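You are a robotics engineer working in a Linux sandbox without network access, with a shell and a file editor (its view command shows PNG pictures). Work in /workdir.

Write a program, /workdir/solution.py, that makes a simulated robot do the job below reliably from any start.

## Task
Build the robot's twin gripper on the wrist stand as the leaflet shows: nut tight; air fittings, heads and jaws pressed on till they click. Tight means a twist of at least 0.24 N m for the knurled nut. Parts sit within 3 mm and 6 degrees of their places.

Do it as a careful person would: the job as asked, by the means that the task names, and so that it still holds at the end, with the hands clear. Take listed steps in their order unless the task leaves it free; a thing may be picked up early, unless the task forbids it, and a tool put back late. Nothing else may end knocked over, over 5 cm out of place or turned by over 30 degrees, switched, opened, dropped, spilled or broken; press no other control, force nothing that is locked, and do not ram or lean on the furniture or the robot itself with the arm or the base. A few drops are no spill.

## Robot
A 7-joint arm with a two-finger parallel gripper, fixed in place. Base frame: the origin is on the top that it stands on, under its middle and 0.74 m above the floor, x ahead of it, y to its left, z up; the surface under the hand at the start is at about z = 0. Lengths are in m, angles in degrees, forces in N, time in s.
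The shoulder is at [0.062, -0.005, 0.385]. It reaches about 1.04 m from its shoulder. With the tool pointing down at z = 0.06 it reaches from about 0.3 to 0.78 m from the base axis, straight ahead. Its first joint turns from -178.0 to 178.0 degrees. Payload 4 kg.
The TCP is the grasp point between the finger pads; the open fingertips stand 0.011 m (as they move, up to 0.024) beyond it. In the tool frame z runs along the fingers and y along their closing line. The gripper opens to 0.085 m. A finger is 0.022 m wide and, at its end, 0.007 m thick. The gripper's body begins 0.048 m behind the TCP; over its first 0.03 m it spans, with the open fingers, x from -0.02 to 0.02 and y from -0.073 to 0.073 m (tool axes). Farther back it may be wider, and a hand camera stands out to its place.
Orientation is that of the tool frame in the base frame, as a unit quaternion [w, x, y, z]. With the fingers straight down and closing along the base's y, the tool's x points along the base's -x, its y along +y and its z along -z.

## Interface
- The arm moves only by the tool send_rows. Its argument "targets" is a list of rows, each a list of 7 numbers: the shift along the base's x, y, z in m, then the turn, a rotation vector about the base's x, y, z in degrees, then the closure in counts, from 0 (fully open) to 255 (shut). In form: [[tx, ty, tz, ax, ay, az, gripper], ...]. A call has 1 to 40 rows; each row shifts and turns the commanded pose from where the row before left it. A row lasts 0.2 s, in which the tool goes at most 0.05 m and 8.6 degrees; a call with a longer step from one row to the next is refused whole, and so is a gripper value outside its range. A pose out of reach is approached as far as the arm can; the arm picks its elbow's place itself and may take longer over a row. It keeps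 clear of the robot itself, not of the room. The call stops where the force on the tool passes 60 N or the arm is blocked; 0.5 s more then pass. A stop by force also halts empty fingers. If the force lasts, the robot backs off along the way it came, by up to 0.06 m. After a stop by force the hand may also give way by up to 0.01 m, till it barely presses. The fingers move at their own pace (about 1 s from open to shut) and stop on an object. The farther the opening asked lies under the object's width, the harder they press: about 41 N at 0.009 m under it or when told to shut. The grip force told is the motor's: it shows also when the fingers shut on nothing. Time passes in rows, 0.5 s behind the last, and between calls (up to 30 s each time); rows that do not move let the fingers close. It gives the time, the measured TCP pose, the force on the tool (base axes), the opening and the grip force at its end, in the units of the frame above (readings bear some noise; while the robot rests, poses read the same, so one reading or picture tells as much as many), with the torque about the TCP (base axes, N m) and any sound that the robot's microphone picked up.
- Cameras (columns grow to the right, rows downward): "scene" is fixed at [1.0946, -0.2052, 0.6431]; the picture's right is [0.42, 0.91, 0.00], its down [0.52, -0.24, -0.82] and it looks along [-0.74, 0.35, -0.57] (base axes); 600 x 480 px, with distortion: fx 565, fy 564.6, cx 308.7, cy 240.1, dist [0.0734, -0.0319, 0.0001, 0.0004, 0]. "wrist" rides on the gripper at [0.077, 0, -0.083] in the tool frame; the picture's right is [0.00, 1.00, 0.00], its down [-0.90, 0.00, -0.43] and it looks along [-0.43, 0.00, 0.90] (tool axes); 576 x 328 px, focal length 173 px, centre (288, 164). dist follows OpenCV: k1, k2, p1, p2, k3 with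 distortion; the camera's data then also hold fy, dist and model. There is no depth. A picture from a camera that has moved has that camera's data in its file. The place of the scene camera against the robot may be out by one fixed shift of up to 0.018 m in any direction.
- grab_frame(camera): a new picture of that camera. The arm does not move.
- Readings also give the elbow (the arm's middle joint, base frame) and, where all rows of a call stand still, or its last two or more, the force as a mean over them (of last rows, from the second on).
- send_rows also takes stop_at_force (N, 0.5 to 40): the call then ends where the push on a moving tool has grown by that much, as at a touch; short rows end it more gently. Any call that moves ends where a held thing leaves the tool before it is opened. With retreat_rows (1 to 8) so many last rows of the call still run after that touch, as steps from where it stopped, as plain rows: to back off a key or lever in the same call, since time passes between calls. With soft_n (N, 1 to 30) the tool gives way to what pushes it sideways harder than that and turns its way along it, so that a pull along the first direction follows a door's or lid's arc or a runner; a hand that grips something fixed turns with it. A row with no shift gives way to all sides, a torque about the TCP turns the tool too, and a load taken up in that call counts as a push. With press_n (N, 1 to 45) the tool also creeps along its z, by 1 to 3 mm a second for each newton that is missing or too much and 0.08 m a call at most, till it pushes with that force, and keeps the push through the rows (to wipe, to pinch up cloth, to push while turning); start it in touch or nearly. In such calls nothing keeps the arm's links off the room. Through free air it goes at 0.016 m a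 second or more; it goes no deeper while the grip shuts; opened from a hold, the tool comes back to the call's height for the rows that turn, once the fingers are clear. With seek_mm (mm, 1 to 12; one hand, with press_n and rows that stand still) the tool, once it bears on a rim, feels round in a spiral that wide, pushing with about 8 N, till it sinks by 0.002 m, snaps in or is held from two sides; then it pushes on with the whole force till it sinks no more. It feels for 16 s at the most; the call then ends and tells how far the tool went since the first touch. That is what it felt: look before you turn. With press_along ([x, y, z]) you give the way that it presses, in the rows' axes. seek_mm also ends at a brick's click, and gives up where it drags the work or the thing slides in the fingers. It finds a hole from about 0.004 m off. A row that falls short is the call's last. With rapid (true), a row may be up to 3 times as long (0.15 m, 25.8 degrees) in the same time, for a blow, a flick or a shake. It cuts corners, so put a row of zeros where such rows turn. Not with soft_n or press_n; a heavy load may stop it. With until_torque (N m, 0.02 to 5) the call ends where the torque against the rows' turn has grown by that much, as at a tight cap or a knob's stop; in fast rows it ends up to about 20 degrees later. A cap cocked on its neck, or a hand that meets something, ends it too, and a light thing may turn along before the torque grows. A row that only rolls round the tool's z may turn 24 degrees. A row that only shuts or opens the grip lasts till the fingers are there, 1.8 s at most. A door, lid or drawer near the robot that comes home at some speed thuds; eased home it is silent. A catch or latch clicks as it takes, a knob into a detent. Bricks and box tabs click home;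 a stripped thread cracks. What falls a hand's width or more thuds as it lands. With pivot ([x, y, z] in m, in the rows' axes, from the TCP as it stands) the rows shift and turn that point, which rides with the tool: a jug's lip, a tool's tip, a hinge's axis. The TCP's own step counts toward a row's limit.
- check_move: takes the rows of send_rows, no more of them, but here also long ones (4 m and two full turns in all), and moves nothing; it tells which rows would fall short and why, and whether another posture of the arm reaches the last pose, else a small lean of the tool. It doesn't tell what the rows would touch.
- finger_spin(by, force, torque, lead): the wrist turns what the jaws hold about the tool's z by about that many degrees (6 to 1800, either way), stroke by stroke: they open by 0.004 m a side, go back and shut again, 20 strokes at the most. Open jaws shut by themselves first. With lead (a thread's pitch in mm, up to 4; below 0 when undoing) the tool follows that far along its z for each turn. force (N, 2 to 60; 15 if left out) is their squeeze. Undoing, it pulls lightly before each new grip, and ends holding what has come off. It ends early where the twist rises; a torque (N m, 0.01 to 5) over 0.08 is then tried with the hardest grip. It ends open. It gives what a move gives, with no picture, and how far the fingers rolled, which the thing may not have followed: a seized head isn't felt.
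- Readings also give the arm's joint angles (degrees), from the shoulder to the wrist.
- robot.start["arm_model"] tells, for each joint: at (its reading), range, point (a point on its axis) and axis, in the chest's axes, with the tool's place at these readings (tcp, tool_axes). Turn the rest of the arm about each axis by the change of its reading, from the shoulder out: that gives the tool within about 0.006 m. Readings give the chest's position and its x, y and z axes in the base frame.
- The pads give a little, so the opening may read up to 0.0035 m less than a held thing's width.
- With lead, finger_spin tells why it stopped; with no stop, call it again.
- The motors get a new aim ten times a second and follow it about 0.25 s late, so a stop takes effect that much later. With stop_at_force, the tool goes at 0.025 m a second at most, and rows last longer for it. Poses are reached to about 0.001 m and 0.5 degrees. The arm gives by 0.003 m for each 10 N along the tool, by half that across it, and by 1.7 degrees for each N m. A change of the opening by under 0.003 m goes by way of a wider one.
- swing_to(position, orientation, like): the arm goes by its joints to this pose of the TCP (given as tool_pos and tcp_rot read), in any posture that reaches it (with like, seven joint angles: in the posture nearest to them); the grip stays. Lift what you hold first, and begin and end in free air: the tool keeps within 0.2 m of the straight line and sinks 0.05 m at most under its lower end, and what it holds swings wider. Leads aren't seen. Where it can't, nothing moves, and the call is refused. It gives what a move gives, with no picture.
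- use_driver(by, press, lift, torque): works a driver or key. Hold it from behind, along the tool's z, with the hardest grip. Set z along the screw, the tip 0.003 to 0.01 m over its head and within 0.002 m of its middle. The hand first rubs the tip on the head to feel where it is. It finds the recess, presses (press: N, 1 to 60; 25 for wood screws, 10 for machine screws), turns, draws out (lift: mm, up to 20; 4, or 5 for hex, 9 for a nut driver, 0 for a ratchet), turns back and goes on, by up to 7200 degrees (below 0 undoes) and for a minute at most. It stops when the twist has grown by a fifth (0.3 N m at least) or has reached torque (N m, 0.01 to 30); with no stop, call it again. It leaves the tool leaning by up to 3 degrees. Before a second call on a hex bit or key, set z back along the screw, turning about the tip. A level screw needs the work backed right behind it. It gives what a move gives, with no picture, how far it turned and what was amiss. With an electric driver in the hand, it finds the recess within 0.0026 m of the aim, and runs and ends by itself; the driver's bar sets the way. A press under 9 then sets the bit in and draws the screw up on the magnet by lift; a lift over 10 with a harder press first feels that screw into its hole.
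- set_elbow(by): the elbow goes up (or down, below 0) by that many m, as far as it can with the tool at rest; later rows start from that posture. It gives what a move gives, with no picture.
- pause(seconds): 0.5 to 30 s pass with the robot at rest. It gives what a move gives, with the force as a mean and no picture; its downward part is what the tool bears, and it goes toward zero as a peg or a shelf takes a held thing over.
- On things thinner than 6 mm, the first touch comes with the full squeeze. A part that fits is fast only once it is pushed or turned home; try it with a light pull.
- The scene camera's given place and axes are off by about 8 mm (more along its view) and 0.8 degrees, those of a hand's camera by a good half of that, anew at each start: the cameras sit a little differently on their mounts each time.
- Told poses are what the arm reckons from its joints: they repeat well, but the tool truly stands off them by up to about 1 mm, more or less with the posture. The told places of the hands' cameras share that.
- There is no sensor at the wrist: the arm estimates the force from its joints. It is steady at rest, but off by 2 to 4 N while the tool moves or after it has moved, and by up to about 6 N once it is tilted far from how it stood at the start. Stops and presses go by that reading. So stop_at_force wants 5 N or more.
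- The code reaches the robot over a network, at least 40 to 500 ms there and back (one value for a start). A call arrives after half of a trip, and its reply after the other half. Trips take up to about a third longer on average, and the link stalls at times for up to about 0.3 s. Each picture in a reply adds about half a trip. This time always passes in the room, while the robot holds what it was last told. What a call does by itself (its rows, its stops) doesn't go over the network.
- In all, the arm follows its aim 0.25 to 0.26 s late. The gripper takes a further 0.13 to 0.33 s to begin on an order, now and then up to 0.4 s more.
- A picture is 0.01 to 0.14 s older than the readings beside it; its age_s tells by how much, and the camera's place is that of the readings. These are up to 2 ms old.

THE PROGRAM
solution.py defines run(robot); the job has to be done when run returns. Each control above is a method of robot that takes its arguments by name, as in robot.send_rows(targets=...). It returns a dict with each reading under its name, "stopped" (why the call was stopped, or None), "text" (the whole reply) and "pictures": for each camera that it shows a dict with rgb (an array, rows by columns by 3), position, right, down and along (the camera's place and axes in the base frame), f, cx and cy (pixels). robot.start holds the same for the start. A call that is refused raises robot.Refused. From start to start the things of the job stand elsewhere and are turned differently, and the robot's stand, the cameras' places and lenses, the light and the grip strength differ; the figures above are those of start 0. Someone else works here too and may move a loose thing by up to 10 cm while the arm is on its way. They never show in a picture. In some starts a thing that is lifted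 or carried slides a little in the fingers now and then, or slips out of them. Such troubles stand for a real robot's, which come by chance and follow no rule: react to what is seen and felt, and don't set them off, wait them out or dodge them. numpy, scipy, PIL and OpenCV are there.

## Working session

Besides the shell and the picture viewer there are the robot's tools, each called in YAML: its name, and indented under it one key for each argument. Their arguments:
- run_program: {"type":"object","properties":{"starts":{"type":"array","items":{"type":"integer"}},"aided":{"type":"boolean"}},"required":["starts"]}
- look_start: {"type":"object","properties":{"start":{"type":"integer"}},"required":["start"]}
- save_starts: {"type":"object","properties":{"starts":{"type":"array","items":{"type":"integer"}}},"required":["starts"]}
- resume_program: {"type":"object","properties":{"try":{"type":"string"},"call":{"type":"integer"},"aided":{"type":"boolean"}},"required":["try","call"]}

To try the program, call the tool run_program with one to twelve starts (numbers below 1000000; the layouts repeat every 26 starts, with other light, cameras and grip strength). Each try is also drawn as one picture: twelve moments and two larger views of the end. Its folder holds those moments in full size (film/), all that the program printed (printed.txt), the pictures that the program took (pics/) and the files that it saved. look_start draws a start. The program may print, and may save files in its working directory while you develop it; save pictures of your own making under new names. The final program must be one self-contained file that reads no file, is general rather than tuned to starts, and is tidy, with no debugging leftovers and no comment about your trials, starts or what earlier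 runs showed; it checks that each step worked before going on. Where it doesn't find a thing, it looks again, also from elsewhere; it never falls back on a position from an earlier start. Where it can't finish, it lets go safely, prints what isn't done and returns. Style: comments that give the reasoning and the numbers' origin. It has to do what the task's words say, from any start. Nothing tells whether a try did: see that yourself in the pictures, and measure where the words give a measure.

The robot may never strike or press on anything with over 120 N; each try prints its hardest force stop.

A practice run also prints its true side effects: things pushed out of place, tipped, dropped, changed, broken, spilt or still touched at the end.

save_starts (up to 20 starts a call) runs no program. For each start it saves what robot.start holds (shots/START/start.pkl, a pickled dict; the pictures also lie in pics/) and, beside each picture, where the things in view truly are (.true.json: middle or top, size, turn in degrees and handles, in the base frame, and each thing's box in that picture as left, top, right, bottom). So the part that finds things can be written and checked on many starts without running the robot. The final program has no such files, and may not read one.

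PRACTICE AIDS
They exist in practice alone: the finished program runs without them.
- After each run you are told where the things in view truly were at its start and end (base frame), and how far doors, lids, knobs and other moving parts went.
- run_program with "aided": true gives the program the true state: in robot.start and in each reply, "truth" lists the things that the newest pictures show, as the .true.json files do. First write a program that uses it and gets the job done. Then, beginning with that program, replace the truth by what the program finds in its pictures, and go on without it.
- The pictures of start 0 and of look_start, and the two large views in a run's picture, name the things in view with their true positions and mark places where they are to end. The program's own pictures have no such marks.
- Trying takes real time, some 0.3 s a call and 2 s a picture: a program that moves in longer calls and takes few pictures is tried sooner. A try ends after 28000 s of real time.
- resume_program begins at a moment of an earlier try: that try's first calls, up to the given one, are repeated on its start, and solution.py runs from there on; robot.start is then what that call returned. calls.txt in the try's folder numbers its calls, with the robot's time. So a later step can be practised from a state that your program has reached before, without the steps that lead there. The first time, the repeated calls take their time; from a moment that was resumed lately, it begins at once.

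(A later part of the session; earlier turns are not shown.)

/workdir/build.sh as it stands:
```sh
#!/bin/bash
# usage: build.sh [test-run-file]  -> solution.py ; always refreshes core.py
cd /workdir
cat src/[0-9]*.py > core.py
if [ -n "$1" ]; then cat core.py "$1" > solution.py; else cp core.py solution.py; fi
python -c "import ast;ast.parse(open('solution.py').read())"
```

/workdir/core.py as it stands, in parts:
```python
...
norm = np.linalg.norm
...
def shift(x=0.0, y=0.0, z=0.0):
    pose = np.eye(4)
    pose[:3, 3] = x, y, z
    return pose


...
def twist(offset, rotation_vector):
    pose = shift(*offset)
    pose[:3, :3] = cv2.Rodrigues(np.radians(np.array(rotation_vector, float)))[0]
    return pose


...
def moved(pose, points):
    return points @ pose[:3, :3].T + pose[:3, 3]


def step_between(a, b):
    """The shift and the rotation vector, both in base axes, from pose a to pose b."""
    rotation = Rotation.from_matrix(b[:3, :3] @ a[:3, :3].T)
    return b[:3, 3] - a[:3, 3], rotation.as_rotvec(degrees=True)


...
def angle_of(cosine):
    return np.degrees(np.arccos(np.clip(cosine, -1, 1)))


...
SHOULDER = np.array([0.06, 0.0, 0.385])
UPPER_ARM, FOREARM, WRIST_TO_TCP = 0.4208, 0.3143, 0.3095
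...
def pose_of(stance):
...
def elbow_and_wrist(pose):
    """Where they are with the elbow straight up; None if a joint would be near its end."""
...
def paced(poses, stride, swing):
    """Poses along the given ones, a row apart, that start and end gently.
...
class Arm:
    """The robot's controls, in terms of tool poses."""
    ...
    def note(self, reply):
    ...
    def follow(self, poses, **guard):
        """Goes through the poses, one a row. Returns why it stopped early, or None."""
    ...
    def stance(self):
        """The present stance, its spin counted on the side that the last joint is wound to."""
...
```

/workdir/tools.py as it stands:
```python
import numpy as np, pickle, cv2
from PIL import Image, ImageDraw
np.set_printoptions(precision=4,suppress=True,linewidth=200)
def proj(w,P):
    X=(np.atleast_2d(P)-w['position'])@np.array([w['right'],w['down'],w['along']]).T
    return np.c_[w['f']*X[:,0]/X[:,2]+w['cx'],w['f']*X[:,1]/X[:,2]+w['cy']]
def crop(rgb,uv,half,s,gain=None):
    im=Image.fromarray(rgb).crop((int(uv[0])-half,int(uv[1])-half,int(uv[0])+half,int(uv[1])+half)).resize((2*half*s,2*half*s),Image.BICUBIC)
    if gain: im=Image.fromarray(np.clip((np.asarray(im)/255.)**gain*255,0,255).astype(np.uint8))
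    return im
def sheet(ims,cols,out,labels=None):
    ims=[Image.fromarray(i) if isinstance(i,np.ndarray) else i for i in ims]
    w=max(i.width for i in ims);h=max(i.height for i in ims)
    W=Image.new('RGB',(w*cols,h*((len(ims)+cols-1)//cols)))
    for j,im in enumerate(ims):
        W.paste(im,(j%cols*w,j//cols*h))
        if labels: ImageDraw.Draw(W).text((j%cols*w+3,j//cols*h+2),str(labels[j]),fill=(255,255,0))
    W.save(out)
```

run_program:
  starts: [0,1]
  aided: true

```text
start 0: the program ran to its end; ended at 10 s after 9 calls; force stops 0; side effects: none; picture: runs/011_start0/film.png
truly, at the start (base frame, m): thick dowel middle [0.715, 0.086, 0.016], turned 179.0 degrees; thin dowel middle [0.703, 0.368, 0.016], turned -119.0 degrees; carrier bar middle [0.133, 0.252, 0.011], turned 1.0 degrees; thick washer middle [0.4, 0.022, 0.005], turned -21.0 degrees; knurled nut middle [0.169, 0.317, 0.011], turned -33.0 degrees; air fitting middle [0.586, 0.322, 0.019], turned 140.0 degrees; air fitting middle [0.747, 0.151, 0.019], turned -22.0 degrees; blue gripper head middle [0.306, 0.139, 0.028], turned -101.0 degrees; black vee jaw middle [0.511, 0.328, 0.022], turned -102.0 degrees; black vee jaw middle [0.052, 0.323, 0.022], turned -125.0 degrees; orange gripper head middle [0.413, 0.09, 0.028], turned 74.0 degrees; white vee jaw middle [0.578, 0.059, 0.022], turned 15.0 degrees; white vee jaw middle [0.603, 0.189, 0.022], turned 89.0 degrees
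truly, at the end (base frame, m): thick dowel middle [0.715, 0.086, 0.016], turned 179.0 degrees; thin dowel middle [0.703, 0.368, 0.016], turned -119.0 degrees; carrier bar middle [0.133, 0.252, 0.011], turned 1.0 degrees; thick washer middle [0.4, 0.022, 0.005], turned -21.0 degrees; knurled nut middle [0.169, 0.317, 0.011], turned -33.0 degrees; air fitting middle [0.586, 0.322, 0.019], turned 140.0 degrees; air fitting middle [0.747, 0.151, 0.019], turned -22.0 degrees; blue gripper head middle [0.306, 0.139, 0.028], turned -101.0 degrees; black vee jaw middle [0.511, 0.328, 0.022], turned -102.0 degrees; black vee jaw middle [0.052, 0.323, 0.022], turned -125.0 degrees; orange gripper head middle [0.413, 0.09, 0.028], turned 74.0 degrees; white vee jaw middle [0.578, 0.059, 0.022], turned 15.0 degrees; white vee jaw middle [0.603, 0.189, 0.022], turned 89.0 degrees
[  -7.56    0.48    0.32    0.     -0.   -172.44] [23.5, 33.8, 51.5, 86.9, -27.2, 72.4, -148.5]
None [18.7, 28.5, 43.3, 80.1, -19.6, 78.8, -117.9] 2.0 [ 0.4 -0.   0.3]
elbow [14.7, 27.3, 35.9, 79.8, -16.0, 78.0, -121.1] 3.1 None [0.2 0.4 0.2]
None [-18.2, 26.4, -16.8, 78.2, 7.6, 76.5, -51.0] 5.4 [ 0.3 -0.3 -0.2]
None [-43.1, 41.1, -69.4, 77.5, 38.1, 86.1, 14.2] 7.6 [ 0.4 -0.1 -0.2]
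None [-45.1, 53.1, -90.2, 77.3, 53.8, 97.7, 92.8] 10.1 [-0.3  0.3  0.2]

start 1: the program ran to its end; ended at 10 s after 9 calls; force stops 0; side effects: none; picture: runs/011_start1/film.png
truly, at the start (base frame, m): thick dowel middle [0.617, 0.356, 0.016], turned -133.0 degrees; thin dowel middle [0.891, 0.239, 0.016], turned 101.0 degrees; carrier bar middle [0.273, 0.363, 0.011], turned -10.0 degrees; thick washer middle [0.673, 0.072, 0.005], turned -19.0 degrees; knurled nut middle [0.449, 0.132, 0.011], turned 137.0 degrees; air fitting middle [0.889, 0.428, 0.019], turned 38.0 degrees; air fitting middle [0.601, 0.253, 0.019], turned -167.0 degrees; blue gripper head middle [0.162, 0.219, 0.028], turned -4.0 degrees; black vee jaw middle [0.263, 0.213, 0.022], turned -88.0 degrees; black vee jaw middle [0.345, 0.211, 0.022], turned 62.0 degrees; orange gripper head middle [0.594, 0.164, 0.028], turned -5.0 degrees; white vee jaw middle [0.557, 0.327, 0.022], turned -168.0 degrees; white vee jaw middle [0.684, 0.26, 0.022], turned 93.0 degrees
truly, at the end (base frame, m): thick dowel middle [0.617, 0.356, 0.016], turned -133.0 degrees; thin dowel middle [0.891, 0.239, 0.016], turned 101.0 degrees; carrier bar middle [0.273, 0.363, 0.011], turned -10.0 degrees; thick washer middle [0.673, 0.072, 0.005], turned -19.0 degrees; knurled nut middle [0.449, 0.132, 0.011], turned 137.0 degrees; air fitting middle [0.889, 0.428, 0.019], turned 38.0 degrees; air fitting middle [0.601, 0.253, 0.019], turned -167.0 degrees; blue gripper head middle [0.162, 0.219, 0.028], turned -4.0 degrees; black vee jaw middle [0.263, 0.213, 0.022], turned -88.0 degrees; black vee jaw middle [0.345, 0.211, 0.022], turned 62.0 degrees; orange gripper head middle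 [0.594, 0.164, 0.028], turned -5.0 degrees; white vee jaw middle [0.557, 0.327, 0.022], turned -168.0 degrees; white vee jaw middle [0.684, 0.26, 0.022], turned 93.0 degrees
[ 2.4610e+01  3.9000e-01  3.1000e-01 -6.0000e-02  1.5000e-01  1.5539e+02] [-8.9, 24.2, -46.0, 103.4, 19.8, 60.9, 135.6]
None [-8.4, 18.1, -43.4, 95.2, 12.9, 71.8, 122.2] 1.6 [-0.2  0.3  0.4]
elbow [2.9, 15.4, -27.6, 95.5, 7.4, 71.0, 127.4] 2.9 None [-0.1  0.1 -0.1]
None [38.9, 13.4, 18.3, 96.6, -4.4, 70.9, 49.7] 5.2 [0.1 0.4 0.3]
None [74.2, 22.3, 69.7, 97.7, -21.4, 75.3, -21.0] 7.4 [0.1 0.1 0.1]
None [79.9, 39.4, 95.9, 97.9, -38.8, 87.7, -90.6] 9.7 [-0.6 -0.1 -0.4]
```

```bash
cd /workdir && cat > kin.py <<'E'
from tools import *
from core import *
def chain(start):
    m=start['arm_model']; at=np.array(m['at']); P=np.array(m['point'])+start['chest position']; A=np.array(m['axis']); A/=norm(A,axis=1)[:,None]
    T0=shift(*(np.array(m['tcp'])+start['chest position'])); T0[:3,:3]=Rotation.from_matrix(np.array(m['tool_axes']).T).as_matrix()
    def fk(q):
        T=np.eye(4); ps=[];ax=[]
        for i in range(7):
            ps.append(moved(T,P[i])); ax.append(T[:3,:3]@A[i])
            T=T@shift(*P[i])@twist((0,0,0),A[i]*(q[i]-at[i]))@shift(*-P[i])
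        T=T@T0; ps=np.array(ps); ax=np.array(ax)
        return T,np.vstack([np.cross(ax,T[:3,3]-ps).T,ax.T]),ps
    return fk
if __name__=='__main__':
  for s in (0,1):
    st=pickle.load(open(f'shots/{s}/start.pkl','rb')); fk=chain(st)
    L=pickle.load(open(f'runs/011_start{s}/log.pkl','rb'))
    for a,b in zip(L,L[1:]):
        q=np.array(a['q']); T=fk(q)[0]; d,r=step_between(a['pose'],b['pose'])
        for i in range(90):
            q=q+np.degrees(np.linalg.pinv(fk(q)[1])@np.r_[d,np.radians(r)]/90)
        print(q.round(1),b['q'])
E
python kin.py
```

```text
[  2.4  25.3  15.6  79.2  -6.6  76.3 -38.8] [-18.2, 26.4, -16.8, 78.2, 7.6, 76.5, -51.0]
[-30.3  29.9 -37.7  77.7  17.9  78.3  30.3] [-43.1, 41.1, -69.4, 77.5, 38.1, 86.1, 14.2]
[-45.3  52.4 -89.2  77.3  52.9  97.   93.4] [-45.1, 53.1, -90.2, 77.3, 53.8, 97.7, 92.8]
[ 14.5  13.9 -12.6  95.8   3.2  70.8  41.7] [38.9, 13.4, 18.3, 96.6, -4.4, 70.9, 49.7]
[ 50.2  14.1  32.8  97.2  -8.   71.1 -36.4] [74.2, 22.3, 69.7, 97.7, -21.4, 75.3, -21.0]
[ 80.   38.1  94.5  97.9 -37.7  86.6 -91.9] [79.9, 39.4, 95.9, 97.9, -38.8, 87.7, -90.6]
```

```bash
cd /workdir && cat > src/old/c2.py <<'E'
import pickle
def run(robot):
    arm=Arm(robot)
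    def swivel():
        ew=elbow_and_wrist(arm.pose)
        if ew is None: return None
        e,w=ew; o=(w-SHOULDER)/norm(w-SHOULDER)
        a=e-SHOULDER; a-=a@o*o; b=np.array(arm.reply['elbow'])-SHOULDER; b-=b@o*o
        return round(float(np.degrees(np.arctan2(np.cross(a,b)@o,a@b))))
    def rep(tag,st=None): print(tag,st,arm.joints,'sw',swivel(),'t',arm.reply['t'],((arm.pose-arm.aim)[:3,3]*1000).round(1))
    def go(t,sw=8):
        a=arm.stance(); t=np.array(t,float)
        rep(list(t.round(2).tolist()),arm.follow(paced([pose_of(a+(t-a)*u) for u in np.linspace(0,1,20)],0.04,sw)))
    def swing(t):
        T=pose_of(np.array(t,float)); e,w=elbow_and_wrist(T)
        q2=angle_of((e-SHOULDER)[2]/UPPER_ARM); q4=angle_of((e-SHOULDER)@(w-e)/UPPER_ARM/FOREARM)
        like=[t[0],q2,0,q4,0,180-q2-q4+t[4],t[5]]
        x,y,z,w_=Rotation.from_matrix(T[:3,:3]).as_quat()
        try:
            arm.note(robot.swing_to(position=T[:3,3].tolist(),orientation=[w_,x,y,z],like=[float(v) for v in like])); arm.aim=T; rep('swing '+str(np.round(like)))
        except robot.Refused as e: print(e)
    swing([-10,.48,.32,0,0,-140])
    swing([-10,.48,.32,0,0,0])
    go([-10,.48,.12,0,0,0]); go([-60,.48,.12,0,0,0]); go([-60,.68,.12,0,0,0]); go([-60,.3,.12,0,0,0]); go([-10,.3,.12,0,0,0]); go([-30,.48,.12,0,0,0])
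    swing([-30,.48,.12,0,0,0])
    go([-30,.48,.12,0,0,45]); go([-30,.48,.12,0,0,45]);go([-30,.48,.12,0,0,90]); go([-30,.48,.12,0,0,140])
    for k in range(2):
        arm.note(robot.set_elbow(by=0.3)); rep('elbow')
    swing([-30,.48,.12,0,0,140]); go([-30,.48,.10,0,0,140]); go([-30,.48,.16,0,0,140]); go([-10,.6,.16,0,0,140]); go([-30,.48,.12,0,0,0]); go([-30,.48,.12,0,0,-140])
    swing([-30,.48,.12,0,0,0])
    go([-30,.48,.12,40,0,0]); go([-30,.48,.12,-40,0,0]); go([-30,.48,.12,0,-45,0]); go([-30,.6,.12,0,35,0]); go([-30,.35,.12,30,0,90]); go([-30,.7,.12,0,-45,0])
E
./build.sh src/old/c2.py
```

```text
(no output)
```

run_program:
  starts: [0]
  aided: true

```text
start 0: the program ran to its end; ended at 79 s after 28 calls; force stops 0; side effects: none; picture: runs/012_start0/film.png
truly, at the start (base frame, m): thick dowel middle [0.715, 0.086, 0.016], turned 179.0 degrees; thin dowel middle [0.703, 0.368, 0.016], turned -119.0 degrees; carrier bar middle [0.133, 0.252, 0.011], turned 1.0 degrees; thick washer middle [0.4, 0.022, 0.005], turned -21.0 degrees; knurled nut middle [0.169, 0.317, 0.011], turned -33.0 degrees; air fitting middle [0.586, 0.322, 0.019], turned 140.0 degrees; air fitting middle [0.747, 0.151, 0.019], turned -22.0 degrees; blue gripper head middle [0.306, 0.139, 0.028], turned -101.0 degrees; black vee jaw middle [0.511, 0.328, 0.022], turned -102.0 degrees; black vee jaw middle [0.052, 0.323, 0.022], turned -125.0 degrees; orange gripper head middle [0.413, 0.09, 0.028], turned 74.0 degrees; white vee jaw middle [0.578, 0.059, 0.022], turned 15.0 degrees; white vee jaw middle [0.603, 0.189, 0.022], turned 89.0 degrees
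truly, at the end (base frame, m): thick dowel middle [0.715, 0.086, 0.016], turned 179.0 degrees; thin dowel middle [0.703, 0.368, 0.016], turned -119.0 degrees; carrier bar middle [0.133, 0.252, 0.011], turned 1.0 degrees; thick washer middle [0.4, 0.022, 0.005], turned -21.0 degrees; knurled nut middle [0.169, 0.317, 0.011], turned -33.0 degrees; air fitting middle [0.586, 0.322, 0.019], turned 140.0 degrees; air fitting middle [0.747, 0.151, 0.019], turned -22.0 degrees; blue gripper head middle [0.306, 0.139, 0.028], turned -101.0 degrees; black vee jaw middle [0.511, 0.328, 0.022], turned -102.0 degrees; black vee jaw middle [0.052, 0.323, 0.022], turned -125.0 degrees; orange gripper head middle [0.413, 0.09, 0.028], turned 74.0 degrees; white vee jaw middle [0.578, 0.059, 0.022], turned 15.0 degrees; white vee jaw middle [0.603, 0.189, 0.022], turned 89.0 degrees
 [0.2 0.5 0.1]
[-10.0, 0.3, 0.12, 0.0, 0.0, 0.0] None [-8.5, 33.4, 2.0, 134.0, -4.2, 12.9, 4.2] sw 0 t 24.1 [-0.1  0.5 -0.2]
[-30.0, 0.48, 0.12, 0.0, 0.0, 0.0] None [-26.3, 44.6, 5.9, 99.5, -7.1, 36.3, 6.4] sw -3 t 26.3 [ 0.  -0.2  0.2]
swing [-30.  45.   0.  99.   0.  36.   0.] None [-30.0, 44.6, 0.1, 99.6, 0.0, 35.8, 0.3] sw 1 t 27.5 [-0.1  0.1  0.3]
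[-30.0, 0.48, 0.12, 0.0, 0.0, 45.0] None [-37.4, 45.4, -11.4, 99.4, 13.9, 36.5, 33.0] sw 10 t 29.7 [-0.1  0.6  0. ]
[-30.0, 0.48, 0.12, 0.0, 0.0, 45.0] None [-37.4, 45.4, -11.4, 99.4, 13.8, 36.4, 32.9] sw 10 t 30.5 [-0.1  0.5  0. ]
[-30.0, 0.48, 0.12, 0.0, 0.0, 90.0] None [-44.7, 47.4, -23.0, 99.0, 27.4, 39.1, 67.1] sw 18 t 32.7 [ 0.1 -0.2  0. ]
[-30.0, 0.48, 0.12, 0.0, 0.0, 140.0] None [-51.9, 50.9, -35.3, 98.7, 40.6, 43.7, 106.3] sw 28 t 35.1 [-0.2 -0.1 -0.2]
elbow None [-41.0, 46.2, -17.0, 99.2, 20.4, 37.4, 122.7] sw 14 t 36.7 [-0.1 -0.  -0.2]
elbow None [-34.5, 45.0, -6.8, 99.5, 8.2, 35.9, 133.1] sw 6 t 38.1 [-0.2  0.1 -0.4]
swing [-30.  45.   0.  99.   0.  36. 140.] None [-30.4, 44.6, -0.4, 99.6, 0.6, 35.6, 139.6] sw 2 t 39.3 [-0.3 -0.  -0.3]
[-30.0, 0.48, 0.1, 0.0, 0.0, 140.0] None [-30.6, 47.0, -0.6, 99.8, 0.9, 33.1, 139.4] sw 2 t 40.3 [-0.2 -0.  -0.5]
[-30.0, 0.48, 0.16, 0.0, 0.0, 140.0] None [-31.1, 40.3, -1.4, 98.5, 1.4, 41.0, 138.9] sw 2 t 41.7 [ 0.  -0.   0.2]
[-10.0, 0.6, 0.16, 0.0, 0.0, 140.0] None [-12.7, 53.0, -5.4, 70.0, 5.3, 57.1, 136.6] sw 6 t 44.0 [-0.1  0.2 -0.3]
[-30.0, 0.48, 0.12, 0.0, 0.0, 0.0] None [-9.5, 48.1, 32.8, 100.6, -36.9, 42.4, 31.9] sw -23 t 49.1 [ 0.   0.  -0.1]
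[-30.0, 0.48, 0.12, 0.0, 0.0, -140.0] None [6.0, 60.6, 62.9, 101.0, -62.3, 60.9, -89.7] sw -51 t 53.7 [0.3 0.4 0. ]
swing [-30.  45.   0.  99.   0.  36.   0.] None [-29.9, 44.6, 0.3, 99.5, -0.1, 35.8, 0.3] sw 1 t 59.0 [ 0.5 -0.4  0.3]
[-30.0, 0.48, 0.12, 40.0, 0.0, 0.0] None [-51.3, 59.9, -34.5, 98.6, -21.6, 29.9, 21.2] sw 31 t 61.2 [ 0.6 -0.1  0.1]
[-30.0, 0.48, 0.12, -40.0, 0.0, 0.0] None [-7.5, 58.2, 36.2, 100.4, 20.3, 29.7, -19.1] sw -29 t 64.4 [0.8 0.1 0.6]
[-30.0, 0.48, 0.12, 0.0, -45.0, 0.0] None [-23.5, 55.6, 10.2, 99.8, 15.3, -20.9, -21.0] sw -7 t 67.0 [-0.1  0.6  0.3]
[-30.0, 0.6, 0.12, 0.0, 35.0, 0.0] None [-34.9, 61.9, -9.8, 71.1, 7.3, 82.6, -5.4] sw 10 t 70.1 [ 0.9 -0.2  0.6]
[-30.0, 0.35, 0.12, 30.0, 0.0, 90.0] None [-62.3, 54.8, -46.9, 124.2, 28.7, 13.8, 62.5] sw 38 t 73.9 [-0.1 -0.1  0.3]
[-30.0, 0.7, 0.12, 0.0, -45.0, 0.0] None [-30.0, 79.1, 0.3, 34.6, -0.8, 21.5, 0.6] sw 3 t 78.6 [ 0.2 -0.7 -1.7]
```

```bash
cd /workdir
cat > src/old/c1.py <<'E'
import pickle
def run(robot):
    arm=Arm(robot); log=[]
    def pic(tag):
        f=robot.grab_frame(camera='wrist'); log.append(dict(tag=tag,pic=f['pictures']['wrist'],pose=arm.pose,width=arm.opening,q=arm.joints,truth=f.get('truth')))
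    s=arm.stance()
    side=np.sign(s[5])
    for k,spin in enumerate((135,45,-45,-135)):
        t=s.copy(); t[2]=0.33; t[5]=side*spin
        a=arm.stance()
        st=arm.follow(paced([pose_of(a+(t-a)*u) for u in np.linspace(0,1,12)],0.04,20 if k else 8))
        if k<3: arm.note(robot.set_elbow(by=0.3))
        print(st,arm.joints[2],end=' ')
        pic('pan')
    pickle.dump(log,open('log.pkl','wb'))
E
./build.sh src/old/c1.py
```

```text
(no output)
```

run_program:
  starts: [104,105,106,107,108,109,110,111,112,113,114,116]
  aided: true

```text
start 104: the program ran to its end; ended at 14 s after 11 calls; force stops 0; side effects: none; picture: runs/013_start104/film.png
truly, at the start (base frame, m): thick dowel middle [0.715, 0.086, 0.016], turned 179.0 degrees; thin dowel middle [0.703, 0.368, 0.016], turned -118.0 degrees; carrier bar middle [0.133, 0.252, 0.011], turned 1.0 degrees; thick washer middle [0.4, 0.022, 0.005], turned -21.0 degrees; knurled nut middle [0.169, 0.317, 0.011], turned -33.0 degrees; air fitting middle [0.586, 0.322, 0.019], turned 140.0 degrees; air fitting middle [0.747, 0.151, 0.019], turned -22.0 degrees; blue gripper head middle [0.306, 0.139, 0.028], turned -101.0 degrees; black vee jaw middle [0.511, 0.328, 0.022], turned -102.0 degrees; orange gripper head middle [0.413, 0.09, 0.028], turned 74.0 degrees; white vee jaw middle [0.578, 0.059, 0.022], turned 15.0 degrees; white vee jaw middle [0.603, 0.189, 0.022], turned 89.0 degrees; dowel holder middle [0.72, 0.3, 0.008], turned 0.0 degrees
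truly, at the end (base frame, m): thick dowel middle [0.715, 0.086, 0.016], turned 179.0 degrees; thin dowel middle [0.703, 0.368, 0.016], turned -118.0 degrees; carrier bar middle [0.133, 0.252, 0.011], turned 1.0 degrees; thick washer middle [0.4, 0.022, 0.005], turned -21.0 degrees; knurled nut middle [0.169, 0.317, 0.011], turned -33.0 degrees; air fitting middle [0.586, 0.322, 0.019], turned 140.0 degrees; air fitting middle [0.747, 0.151, 0.019], turned -22.0 degrees; blue gripper head middle [0.306, 0.139, 0.028], turned -101.0 degrees; black vee jaw middle [0.511, 0.328, 0.022], turned -102.0 degrees; black vee jaw middle [0.052, 0.323, 0.022], turned -125.0 degrees; orange gripper head middle [0.413, 0.09, 0.028], turned 74.0 degrees; white vee jaw middle [0.578, 0.059, 0.022], turned 15.0 degrees; white vee jaw middle [0.603, 0.189, 0.022], turned 89.0 degrees
None -24.8 None 27.6 None 32.7 None 83.5

start 105: the program ran to its end; ended at 19 s after 11 calls; force stops 0; side effects: none; picture: runs/013_start105/film.png
truly, at the start (base frame, m): thick dowel middle [0.617, 0.356, 0.016], turned -133.0 degrees; thin dowel middle [0.891, 0.239, 0.016], turned 101.0 degrees; carrier bar middle [0.273, 0.363, 0.011], turned -10.0 degrees; thick washer middle [0.673, 0.072, 0.005], turned -19.0 degrees; knurled nut middle [0.449, 0.132, 0.011], turned 137.0 degrees; air fitting middle [0.889, 0.428, 0.019], turned 38.0 degrees; air fitting middle [0.601, 0.253, 0.019], turned -167.0 degrees; blue gripper head middle [0.162, 0.219, 0.028], turned -4.0 degrees; black vee jaw middle [0.263, 0.213, 0.022], turned -88.0 degrees; black vee jaw middle [0.345, 0.211, 0.022], turned 62.0 degrees; orange gripper head middle [0.594, 0.164, 0.028],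 turned -5.0 degrees; white vee jaw middle [0.557, 0.327, 0.022], turned -168.0 degrees; white vee jaw middle [0.684, 0.26, 0.022], turned 93.0 degrees
truly, at the end (base frame, m): thick dowel middle [0.617, 0.356, 0.016], turned -133.0 degrees; thin dowel middle [0.891, 0.239, 0.016], turned 101.0 degrees; carrier bar middle [0.273, 0.363, 0.011], turned -10.0 degrees; thick washer middle [0.673, 0.072, 0.005], turned -19.0 degrees; knurled nut middle [0.449, 0.132, 0.011], turned 137.0 degrees; air fitting middle [0.889, 0.428, 0.019], turned 38.0 degrees; air fitting middle [0.601, 0.253, 0.019], turned -167.0 degrees; blue gripper head middle [0.162, 0.219, 0.028], turned -4.0 degrees; black vee jaw middle [0.263, 0.213, 0.022], turned -88.0 degrees; black vee jaw middle [0.345, 0.211, 0.022], turned 62.0 degrees; orange gripper head middle [0.594, 0.164, 0.028], turned -5.0 degrees; white vee jaw middle [0.557, 0.327, 0.022], turned -168.0 degrees; white vee jaw middle [0.684, 0.26, 0.022], turned 93.0 degrees; leaflet middle [0.543, 0.539, 0.133], turned 4.0 degrees
None -0.5 None 20.2 None 11.5 None 63.5

start 106: the program ran to its end; ended at 16 s after 11 calls; force stops 0; side effects: none; picture: runs/013_start106/film.png
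truly, at the start (base frame, m): thick dowel middle [0.72, 0.272, 0.016], turned -117.0 degrees; thin dowel middle [0.586, 0.487, 0.016], turned 24.0 degrees; carrier bar middle [-0.04, 0.402, 0.011], turned 142.0 degrees; thick washer middle [0.531, 0.123, 0.005], turned 126.0 degrees; knurled nut middle [0.204, 0.382, 0.011], turned -45.0 degrees; air fitting middle [0.498, 0.189, 0.019], turned 176.0 degrees; air fitting middle [0.435, 0.198, 0.019], turned -63.0 degrees; blue gripper head middle [0.155, 0.13, 0.028], turned 39.0 degrees; black vee jaw middle [0.202, 0.294, 0.022], turned -64.0 degrees; black vee jaw middle [0.134, 0.311, 0.022], turned -18.0 degrees; orange gripper head middle [0.326, 0.078, 0.028], turned 19.0 degrees; white vee jaw middle [0.394, 0.329, 0.022], turned 129.0 degrees; white vee jaw middle [0.738, 0.207, 0.022], turned -108.0 degrees; leaflet middle [0.32, 0.53, 0.133], turned -1.0 degrees; dowel holder middle [0.57, 0.35, 0.008], turned 0.0 degrees
truly, at the end (base frame, m): thick dowel middle [0.72, 0.272, 0.016], turned -117.0 degrees; thin dowel middle [0.586, 0.487, 0.016], turned 24.0 degrees; carrier bar middle [-0.04, 0.402, 0.011], turned 142.0 degrees; thick washer middle [0.531, 0.123, 0.005], turned 126.0 degrees; knurled nut middle [0.204, 0.382, 0.011], turned -45.0 degrees; air fitting middle [0.498, 0.189, 0.019], turned 176.0 degrees; air fitting middle [0.435, 0.198, 0.019], turned -63.0 degrees; blue gripper head middle [0.155, 0.13, 0.028], turned 39.0 degrees; black vee jaw middle [0.202, 0.294, 0.022], turned -64.0 degrees; black vee jaw middle [0.134, 0.311, 0.022], turned -18.0 degrees; orange gripper head middle [0.326, 0.078, 0.028], turned 19.0 degrees; white vee jaw middle [0.394, 0.329, 0.022],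 turned 129.0 degrees; white vee jaw middle [0.738, 0.207, 0.022], turned -108.0 degrees; leaflet middle [0.32, 0.53, 0.133], turned -1.0 degrees; dowel holder middle [0.57, 0.35, 0.008], turned 0.0 degrees
None -11.1 None 16.8 None 21.9 None 73.0

start 107: the program ran to its end; ended at 13 s after 11 calls; force stops 0; side effects: none; picture: runs/013_start107/film.png
truly, at the start (base frame, m): thick dowel middle [0.565, -0.211, 0.016], turned 135.0 degrees; thin dowel middle [0.746, 0.037, 0.016], turned 121.0 degrees; carrier bar middle [0.015, -0.165, 0.011], turned -11.0 degrees; thick washer middle [0.271, -0.295, 0.005], turned -34.0 degrees; knurled nut middle [0.526, -0.097, 0.011], turned -82.0 degrees; air fitting middle [0.762, -0.113, 0.019], turned -131.0 degrees; air fitting middle [0.611, -0.27, 0.019], turned 175.0 degrees; blue gripper head middle [0.479, -0.022, 0.028], turned -102.0 degrees; black vee jaw middle [0.29, -0.043, 0.022], turned 112.0 degrees; black vee jaw middle [0.205, -0.231, 0.022], turned 131.0 degrees; orange gripper head middle [0.399, -0.299, 0.028], turned -174.0 degrees; white vee jaw middle [0.6, -0.166, 0.022], turned -75.0 degrees; white vee jaw middle [0.813, -0.152, 0.022], turned 8.0 degrees
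truly, at the end (base frame, m): thick dowel middle [0.565, -0.211, 0.016], turned 135.0 degrees; thin dowel middle [0.746, 0.037, 0.016], turned 121.0 degrees; carrier bar middle [0.015, -0.165, 0.011], turned -11.0 degrees; thick washer middle [0.271, -0.295, 0.005], turned -34.0 degrees; knurled nut middle [0.526, -0.097, 0.011], turned -82.0 degrees; air fitting middle [0.762, -0.113, 0.019], turned -131.0 degrees; air fitting middle [0.611, -0.27, 0.019], turned 175.0 degrees; blue gripper head middle [0.479, -0.022, 0.028], turned -102.0 degrees; black vee jaw middle [0.29, -0.043, 0.022], turned 112.0 degrees; black vee jaw middle [0.205, -0.231, 0.022], turned 131.0 degrees; orange gripper head middle [0.399, -0.299, 0.028], turned -174.0 degrees; white vee jaw middle [0.6, -0.166, 0.022], turned -75.0 degrees; white vee jaw middle [0.813, -0.152, 0.022], turned 8.0 degrees
None 7.6 None -24.0 None -19.8 None -70.9

start 108: the program ran to its end; ended at 12 s after 11 calls; force stops 0; side effects: none; picture: runs/013_start108/film.png
truly, at the start (base frame, m): thick dowel middle [0.438, -0.221, 0.016], turned -32.0 degrees; thin dowel middle [0.532, -0.062, 0.016], turned -174.0 degrees; carrier bar middle [0.35, 0.151, 0.011], turned 128.0 degrees; thick washer middle [0.302, -0.11, 0.005], turned -11.0 degrees; knurled nut middle [0.307, -0.214, 0.011], turned -171.0 degrees; air fitting middle [0.615, -0.225, 0.019], turned 53.0 degrees; air fitting middle [0.579, -0.346, 0.019], turned -6.0 degrees; blue gripper head middle [0.233, -0.031, 0.028], turned -63.0 degrees; black vee jaw middle [0.577, -0.02, 0.022], turned -80.0 degrees; black vee jaw middle [0.253, 0.346, 0.022], turned 112.0 degrees; orange gripper head middle [0.791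, -0.467, 0.028], turned -12.0 degrees; white vee jaw middle [0.526, 0.012, 0.022], turned 43.0 degrees; white vee jaw middle [0.888, -0.314, 0.022], turned 164.0 degrees
truly, at the end (base frame, m): thick dowel middle [0.438, -0.221, 0.016], turned -32.0 degrees; thin dowel middle [0.532, -0.062, 0.016], turned -174.0 degrees; carrier bar middle [0.35, 0.151, 0.011], turned 128.0 degrees; thick washer middle [0.302, -0.11, 0.005], turned -11.0 degrees; knurled nut middle [0.307, -0.214, 0.011], turned -171.0 degrees; air fitting middle [0.615, -0.225, 0.019], turned 53.0 degrees; air fitting middle [0.579, -0.346, 0.019], turned -6.0 degrees; blue gripper head middle [0.233, -0.031, 0.028], turned -63.0 degrees; black vee jaw middle [0.577, -0.02, 0.022], turned -80.0 degrees; black vee jaw middle [0.253, 0.346, 0.022], turned 112.0 degrees; orange gripper head middle [0.791, -0.467, 0.028], turned -12.0 degrees; white vee jaw middle [0.526, 0.012, 0.022], turned 43.0 degrees; white vee jaw middle [0.888, -0.314, 0.022], turned 164.0 degrees
None 8.1 None -32.7 None -37.8 None -87.6

start 109: the program ran to its end; ended at 13 s after 11 calls; force stops 0; side effects: none; picture: runs/013_start109/film.png
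truly, at the start (base frame, m): thick dowel middle [0.236, 0.177, 0.016], turned -80.0 degrees; thin dowel middle [0.658, 0.207, 0.016], turned -85.0 degrees; carrier bar middle [0.102, 0.264, 0.011], turned -19.0 degrees; thick washer middle [0.764, 0.171, 0.005], turned -72.0 degrees; knurled nut middle [0.506, 0.327, 0.011], turned -71.0 degrees; air fitting middle [0.603, 0.222, 0.019], turned 138.0 degrees; air fitting middle [0.538, 0.266, 0.019], turned 91.0 degrees; blue gripper head middle [0.359, 0.365, 0.028], turned -115.0 degrees; black vee jaw middle [0.419, 0.115, 0.022], turned 140.0 degrees; black vee jaw middle [0.332, 0.126, 0.022], turned 114.0 degrees; orange gripper head middle [0.916, 0.158, 0.028], turned -132.0 degrees; white vee jaw middle [0.496, 0.193, 0.022], turned -97.0 degrees; white vee jaw middle [0.879, 0.253, 0.022], turned -15.0 degrees; dowel holder middle [0.67, 0.35, 0.008], turned 0.0 degrees
truly, at the end (base frame, m): thick dowel middle [0.236, 0.177, 0.016], turned -80.0 degrees; thin dowel middle [0.658, 0.207, 0.016], turned -85.0 degrees; carrier bar middle [0.102, 0.264, 0.011], turned -19.0 degrees; thick washer middle [0.764, 0.171, 0.005], turned -72.0 degrees; knurled nut middle [0.506, 0.327, 0.011], turned -71.0 degrees; air fitting middle [0.603, 0.222, 0.019], turned 138.0 degrees; air fitting middle [0.538, 0.266, 0.019], turned 91.0 degrees; blue gripper head middle [0.359, 0.365, 0.028], turned -115.0 degrees; black vee jaw middle [0.419, 0.115, 0.022], turned 140.0 degrees; black vee jaw middle [0.332, 0.126, 0.022], turned 114.0 degrees; orange gripper head middle [0.916, 0.158, 0.028], turned -132.0 degrees; white vee jaw middle [0.496, 0.193, 0.022], turned -97.0 degrees; white vee jaw middle [0.879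, 0.253, 0.022], turned -15.0 degrees; dowel holder middle [0.67, 0.35, 0.008], turned 0.0 degrees
None -34.6 None 17.7 None 34.0 None 85.3

start 110: the program ran to its end; ended at 16 s after 11 calls; force stops 0; side effects: none; picture: runs/013_start110/film.png
truly, at the start (base frame, m): thick dowel middle [0.759, -0.166, 0.016], turned -172.0 degrees; thin dowel middle [0.683, -0.323, 0.016], turned -46.0 degrees; carrier bar middle [0.403, 0.056, 0.011], turned -23.0 degrees; thick washer middle [0.292, -0.153, 0.005], turned -63.0 degrees; knurled nut middle [0.285, -0.009, 0.011], turned 41.0 degrees; air fitting middle [0.718, -0.342, 0.019], turned 33.0 degrees; air fitting middle [0.618, -0.214, 0.019], turned 173.0 degrees; blue gripper head middle [0.592, -0.062, 0.028], turned -42.0 degrees; black vee jaw middle [0.372, 0.269, 0.022], turned -152.0 degrees; black vee jaw middle [0.288, 0.176, 0.022], turned -122.0 degrees; orange gripper head middle [0.651, -0.397, 0.028], turned 102.0 degrees; white vee jaw middle [0.879, -0.238, 0.022], turned -11.0 degrees; white vee jaw middle [0.772, -0.38, 0.022], turned 53.0 degrees; leaflet middle [0.613, 0.154, 0.133], turned -47.0 degrees
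truly, at the end (base frame, m): thick dowel middle [0.759, -0.166, 0.016], turned -172.0 degrees; thin dowel middle [0.683, -0.323, 0.016], turned -46.0 degrees; carrier bar middle [0.403, 0.056, 0.011], turned -23.0 degrees; thick washer middle [0.292, -0.153, 0.005], turned -63.0 degrees; knurled nut middle [0.285, -0.009, 0.011], turned 41.0 degrees; air fitting middle [0.718, -0.342, 0.019], turned 33.0 degrees; air fitting middle [0.618, -0.214, 0.019], turned 173.0 degrees; blue gripper head middle [0.592, -0.062, 0.028], turned -42.0 degrees; black vee jaw middle [0.372, 0.269, 0.022], turned -152.0 degrees; black vee jaw middle [0.288, 0.176, 0.022], turned -122.0 degrees; orange gripper head middle [0.651, -0.397, 0.028], turned 102.0 degrees; white vee jaw middle [0.879, -0.238, 0.022], turned -11.0 degrees; white vee jaw middle [0.772, -0.38, 0.022], turned 53.0 degrees; leaflet middle [0.613, 0.154, 0.133], turned -47.0 degrees; dowel holder middle [0.721, -0.226, 0.008], turned -45.0 degrees
None 40.3 None -11.0 None -5.1 None -55.7

start 111: the program ran to its end; ended at 17 s after 11 calls; force stops 0; side effects: none; picture: runs/013_start111/film.png
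truly, at the start (base frame, m): thick dowel middle [0.438, 0.315, 0.016], turned -134.0 degrees; thin dowel middle [0.445, 0.12, 0.016], turned 103.0 degrees; carrier bar middle [-0.091, 0.318, 0.011], turned -74.0 degrees; thick washer middle [0.391, 0.097, 0.005], turned -72.0 degrees; knurled nut middle [0.379, 0.407, 0.011], turned -120.0 degrees; air fitting middle [0.712, 0.135, 0.019], turned 30.0 degrees; air fitting middle [0.533, 0.418, 0.019], turned 157.0 degrees; blue gripper head middle [0.159, 0.359, 0.028], turned 172.0 degrees; black vee jaw middle [0.103, 0.478, 0.022], turned -135.0 degrees; black vee jaw middle [0.054, 0.294, 0.022], turned 8.0 degrees; orange gripper head middle [0.488, 0.241, 0.028], turned 62.0 degrees; white vee jaw middle [0.634, 0.212, 0.022], turned 144.0 degrees; white vee jaw middle [0.488, 0.145, 0.022], turned -120.0 degrees; dowel holder middle [0.62, 0.35, 0.008], turned 0.0 degrees; leaflet middle [0.354, 0.552, 0.133], turned 1.0 degrees
truly, at the end (base frame, m): thick dowel middle [0.438, 0.315, 0.016], turned -134.0 degrees; thin dowel middle [0.445, 0.12, 0.016], turned 103.0 degrees; carrier bar middle [-0.091, 0.318, 0.011], turned -74.0 degrees; thick washer middle [0.391, 0.097, 0.005], turned -72.0 degrees; knurled nut middle [0.379, 0.407, 0.011], turned -120.0 degrees; air fitting middle [0.712, 0.135, 0.019], turned 30.0 degrees; air fitting middle [0.533, 0.418, 0.019], turned 157.0 degrees; blue gripper head middle [0.159, 0.359, 0.028], turned 172.0 degrees; black vee jaw middle [0.103, 0.478, 0.022], turned -135.0 degrees; black vee jaw middle [0.054, 0.294, 0.022], turned 8.0 degrees; orange gripper head middle [0.488, 0.241, 0.028], turned 62.0 degrees; white vee jaw middle [0.634, 0.212,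 0.022], turned 144.0 degrees; white vee jaw middle [0.488, 0.145, 0.022], turned -120.0 degrees; dowel holder middle [0.62, 0.35, 0.008], turned 0.0 degrees; leaflet middle [0.354, 0.552, 0.133], turned 1.0 degrees
None -15.3 None 31.3 None 2.5 None 54.9

start 112: the program ran to its end; ended at 16 s after 11 calls; force stops 0; side effects: none; picture: runs/013_start112/film.png
truly, at the start (base frame, m): thick dowel middle [0.318, 0.167, 0.016], turned 159.0 degrees; thin dowel middle [0.517, 0.295, 0.016], turned 3.0 degrees; carrier bar middle [0.122, 0.356, 0.011], turned -3.0 degrees; thick washer middle [0.468, 0.156, 0.005], turned -127.0 degrees; air fitting middle [0.51, 0.214, 0.019], turned 44.0 degrees; air fitting middle [0.834, 0.393, 0.019], turned -48.0 degrees; blue gripper head middle [0.356, 0.375, 0.028], turned 176.0 degrees; black vee jaw middle [0.254, 0.242, 0.022], turned -160.0 degrees; black vee jaw middle [0.143, 0.274, 0.022], turned -6.0 degrees; orange gripper head middle [0.499, 0.38, 0.028], turned 64.0 degrees; white vee jaw middle [0.592, 0.246, 0.022], turned 27.0 degrees; white vee jaw middle [0.763, 0.217, 0.022], turned 6.0 degrees; dowel holder middle [0.67, 0.35, 0.008], turned 0.0 degrees
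truly, at the end (base frame, m): thick dowel middle [0.318, 0.167, 0.016], turned 159.0 degrees; thin dowel middle [0.517, 0.295, 0.016], turned 3.0 degrees; carrier bar middle [0.122, 0.356, 0.011], turned -3.0 degrees; thick washer middle [0.468, 0.156, 0.005], turned -127.0 degrees; knurled nut middle [0.069, 0.448, 0.011], turned 61.0 degrees; air fitting middle [0.51, 0.214, 0.019], turned 44.0 degrees; air fitting middle [0.834, 0.393, 0.019], turned -48.0 degrees; blue gripper head middle [0.356, 0.375, 0.028], turned 176.0 degrees; black vee jaw middle [0.254, 0.242, 0.022], turned -160.0 degrees; black vee jaw middle [0.143, 0.274, 0.022], turned -6.0 degrees; orange gripper head middle [0.499, 0.38, 0.028], turned 64.0 degrees; white vee jaw middle [0.592, 0.246, 0.022], turned 27.0 degrees; white vee jaw middle [0.763, 0.217, 0.022], turned 6.0 degrees; dowel holder middle [0.67, 0.35, 0.008], turned 0.0 degrees
None -6.3 None 26.7 None 24.4 None 75.5

start 113: the program ran to its end; ended at 14 s after 11 calls; force stops 0; side effects: none; picture: runs/013_start113/film.png
truly, at the start (base frame, m): thick dowel middle [0.359, 0.297, 0.016], turned -45.0 degrees; thin dowel middle [0.195, 0.337, 0.016], turned 22.0 degrees; carrier bar middle [0.719, 0.697, 0.011], turned 39.0 degrees; thick washer middle [0.32, 0.597, 0.005], turned -71.0 degrees; knurled nut middle [0.238, 0.619, 0.011], turned -92.0 degrees; air fitting middle [0.209, 0.567, 0.019], turned 64.0 degrees; air fitting middle [0.322, 0.236, 0.019], turned 127.0 degrees; blue gripper head middle [0.434, 0.548, 0.028], turned 59.0 degrees; black vee jaw middle [0.453, 0.428, 0.022], turned 155.0 degrees; black vee jaw middle [0.455, 0.723, 0.022], turned 12.0 degrees;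 orange gripper head middle [0.108, 0.555, 0.028], turned 139.0 degrees; white vee jaw middle [0.217, 0.078, 0.022], turned 63.0 degrees; white vee jaw middle [0.025, 0.269, 0.022], turned -8.0 degrees
truly, at the end (base frame, m): thick dowel middle [0.359, 0.297, 0.016], turned -45.0 degrees; thin dowel middle [0.195, 0.337, 0.016], turned 22.0 degrees; carrier bar middle [0.719, 0.697, 0.011], turned 39.0 degrees; thick washer middle [0.32, 0.597, 0.005], turned -71.0 degrees; knurled nut middle [0.238, 0.619, 0.011], turned -92.0 degrees; air fitting middle [0.209, 0.567, 0.019], turned 64.0 degrees; air fitting middle [0.322, 0.236, 0.019], turned 127.0 degrees; blue gripper head middle [0.434, 0.548, 0.028], turned 59.0 degrees; black vee jaw middle [0.453, 0.428, 0.022], turned 155.0 degrees; black vee jaw middle [0.455, 0.723, 0.022], turned 12.0 degrees; orange gripper head middle [0.108, 0.555, 0.028], turned 139.0 degrees; white vee jaw middle [0.217, 0.078, 0.022], turned 63.0 degrees; white vee jaw middle [0.025, 0.269, 0.022], turned -8.0 degrees; dowel holder middle [0.198, 0.198, 0.008], turned -135.0 degrees
None -15.4 None -0.3 None -0.8 None 0.5

start 114: the program ran to its end; ended at 16 s after 11 calls; force stops 0; side effects: none; picture: runs/013_start114/film.png
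truly, at the start (base frame, m): thick dowel middle [0.692, 0.173, 0.016], turned -107.0 degrees; thin dowel middle [0.528, 0.118, 0.016], turned 61.0 degrees; carrier bar middle [0.865, 0.087, 0.011], turned -180.0 degrees; thick washer middle [0.308, 0.31, 0.005], turned 170.0 degrees; knurled nut middle [0.638, 0.394, 0.011], turned -147.0 degrees; air fitting middle [0.219, 0.036, 0.019], turned 38.0 degrees; air fitting middle [0.395, 0.317, 0.019], turned 83.0 degrees; blue gripper head middle [0.438, 0.089, 0.028], turned -155.0 degrees; black vee jaw middle [0.783, 0.267, 0.022], turned 147.0 degrees; black vee jaw middle [0.675, 0.245, 0.022], turned 41.0 degrees; orange gripper head middle [0.647, 0.087, 0.028], turned -155.0 degrees; white vee jaw middle [0.115, 0.371, 0.022], turned -24.0 degrees; white vee jaw middle [0.421, 0.256, 0.022], turned -72.0 degrees; leaflet middle [0.482, -0.082, 0.133], turned -179.0 degrees; dowel holder middle [0.28, 0.1, 0.008], turned -180.0 degrees
truly, at the end (base frame, m): thick dowel middle [0.692, 0.173, 0.016], turned -107.0 degrees; thin dowel middle [0.528, 0.118, 0.016], turned 61.0 degrees; carrier bar middle [0.865, 0.087, 0.011], turned -180.0 degrees; thick washer middle [0.308, 0.31, 0.005], turned 170.0 degrees; knurled nut middle [0.638, 0.394, 0.011], turned -147.0 degrees; air fitting middle [0.219, 0.036, 0.019], turned 38.0 degrees; air fitting middle [0.395, 0.317, 0.019], turned 83.0 degrees; blue gripper head middle [0.438, 0.089, 0.028], turned -155.0 degrees; black vee jaw middle [0.783, 0.267, 0.022], turned 147.0 degrees; black vee jaw middle [0.675, 0.245, 0.022], turned 41.0 degrees; orange gripper head middle [0.647, 0.087, 0.028], turned -155.0 degrees; white vee jaw middle [0.115,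 0.371, 0.022], turned -24.0 degrees; white vee jaw middle [0.421, 0.256, 0.022], turned -72.0 degrees; leaflet middle [0.482, -0.082, 0.133], turned -179.0 degrees
None 12.6 None -18.9 stopped in row 6: the arm was blocked (upper arm on something outside); the commanded pose is now the measured one -13.9 stopped in row 7: the arm was blocked (upper arm on something outside); the commanded pose is now the measured one -53.2

start 116: the program ran to its end; ended at 18 s after 11 calls; force stops 0; side effects: none; picture: runs/013_start116/film.png
truly, at the start (base frame, m): thick dowel middle [0.464, 0.162, 0.016], turned -99.0 degrees; thin dowel middle [0.558, 0.131, 0.016], turned 11.0 degrees; carrier bar middle [0.245, 0.191, 0.011], turned -178.0 degrees; thick washer middle [0.548, -0.19, 0.005], turned -65.0 degrees; knurled nut middle [0.539, 0.189, 0.011], turned 101.0 degrees; air fitting middle [0.961, 0.071, 0.019], turned -73.0 degrees; air fitting middle [0.847, 0.053, 0.019], turned 105.0 degrees; blue gripper head middle [0.474, -0.099, 0.028], turned -161.0 degrees; black vee jaw middle [0.306, -0.003, 0.022], turned 116.0 degrees; black vee jaw middle [0.355, 0.031, 0.022], turned 49.0 degrees; orange gripper head middle [0.93, -0.137, 0.028], turned 89.0 degrees; white vee jaw middle [0.616, 0.101, 0.022], turned 179.0 degrees; white vee jaw middle [0.614, 0.051, 0.022], turned 65.0 degrees; leaflet middle [0.484, 0.329, 0.133], turned 0.0 degrees
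truly, at the end (base frame, m): thick dowel middle [0.464, 0.162, 0.016], turned -99.0 degrees; thin dowel middle [0.558, 0.131, 0.016], turned 11.0 degrees; carrier bar middle [0.245, 0.191, 0.011], turned -178.0 degrees; thick washer middle [0.548, -0.19, 0.005], turned -65.0 degrees; knurled nut middle [0.539, 0.189, 0.011], turned 101.0 degrees; air fitting middle [0.961, 0.071, 0.019], turned -73.0 degrees; air fitting middle [0.847, 0.053, 0.019], turned 105.0 degrees; blue gripper head middle [0.474, -0.099, 0.028], turned -161.0 degrees; black vee jaw middle [0.306, -0.003, 0.022], turned 116.0 degrees; black vee jaw middle [0.355, 0.031, 0.022], turned 49.0 degrees; orange gripper head middle [0.93, -0.137, 0.028], turned 89.0 degrees; white vee jaw middle [0.616, 0.101, 0.022], turned 179.0 degrees; white vee jaw middle [0.614, 0.051, 0.022], turned 65.0 degrees; leaflet middle [0.484, 0.329, 0.133], turned 0.0 degrees; dowel holder middle [0.77, 0.15, 0.008], turned 0.0 degrees
None -26.9 None 24.5 None 30.6 None 82.0
```

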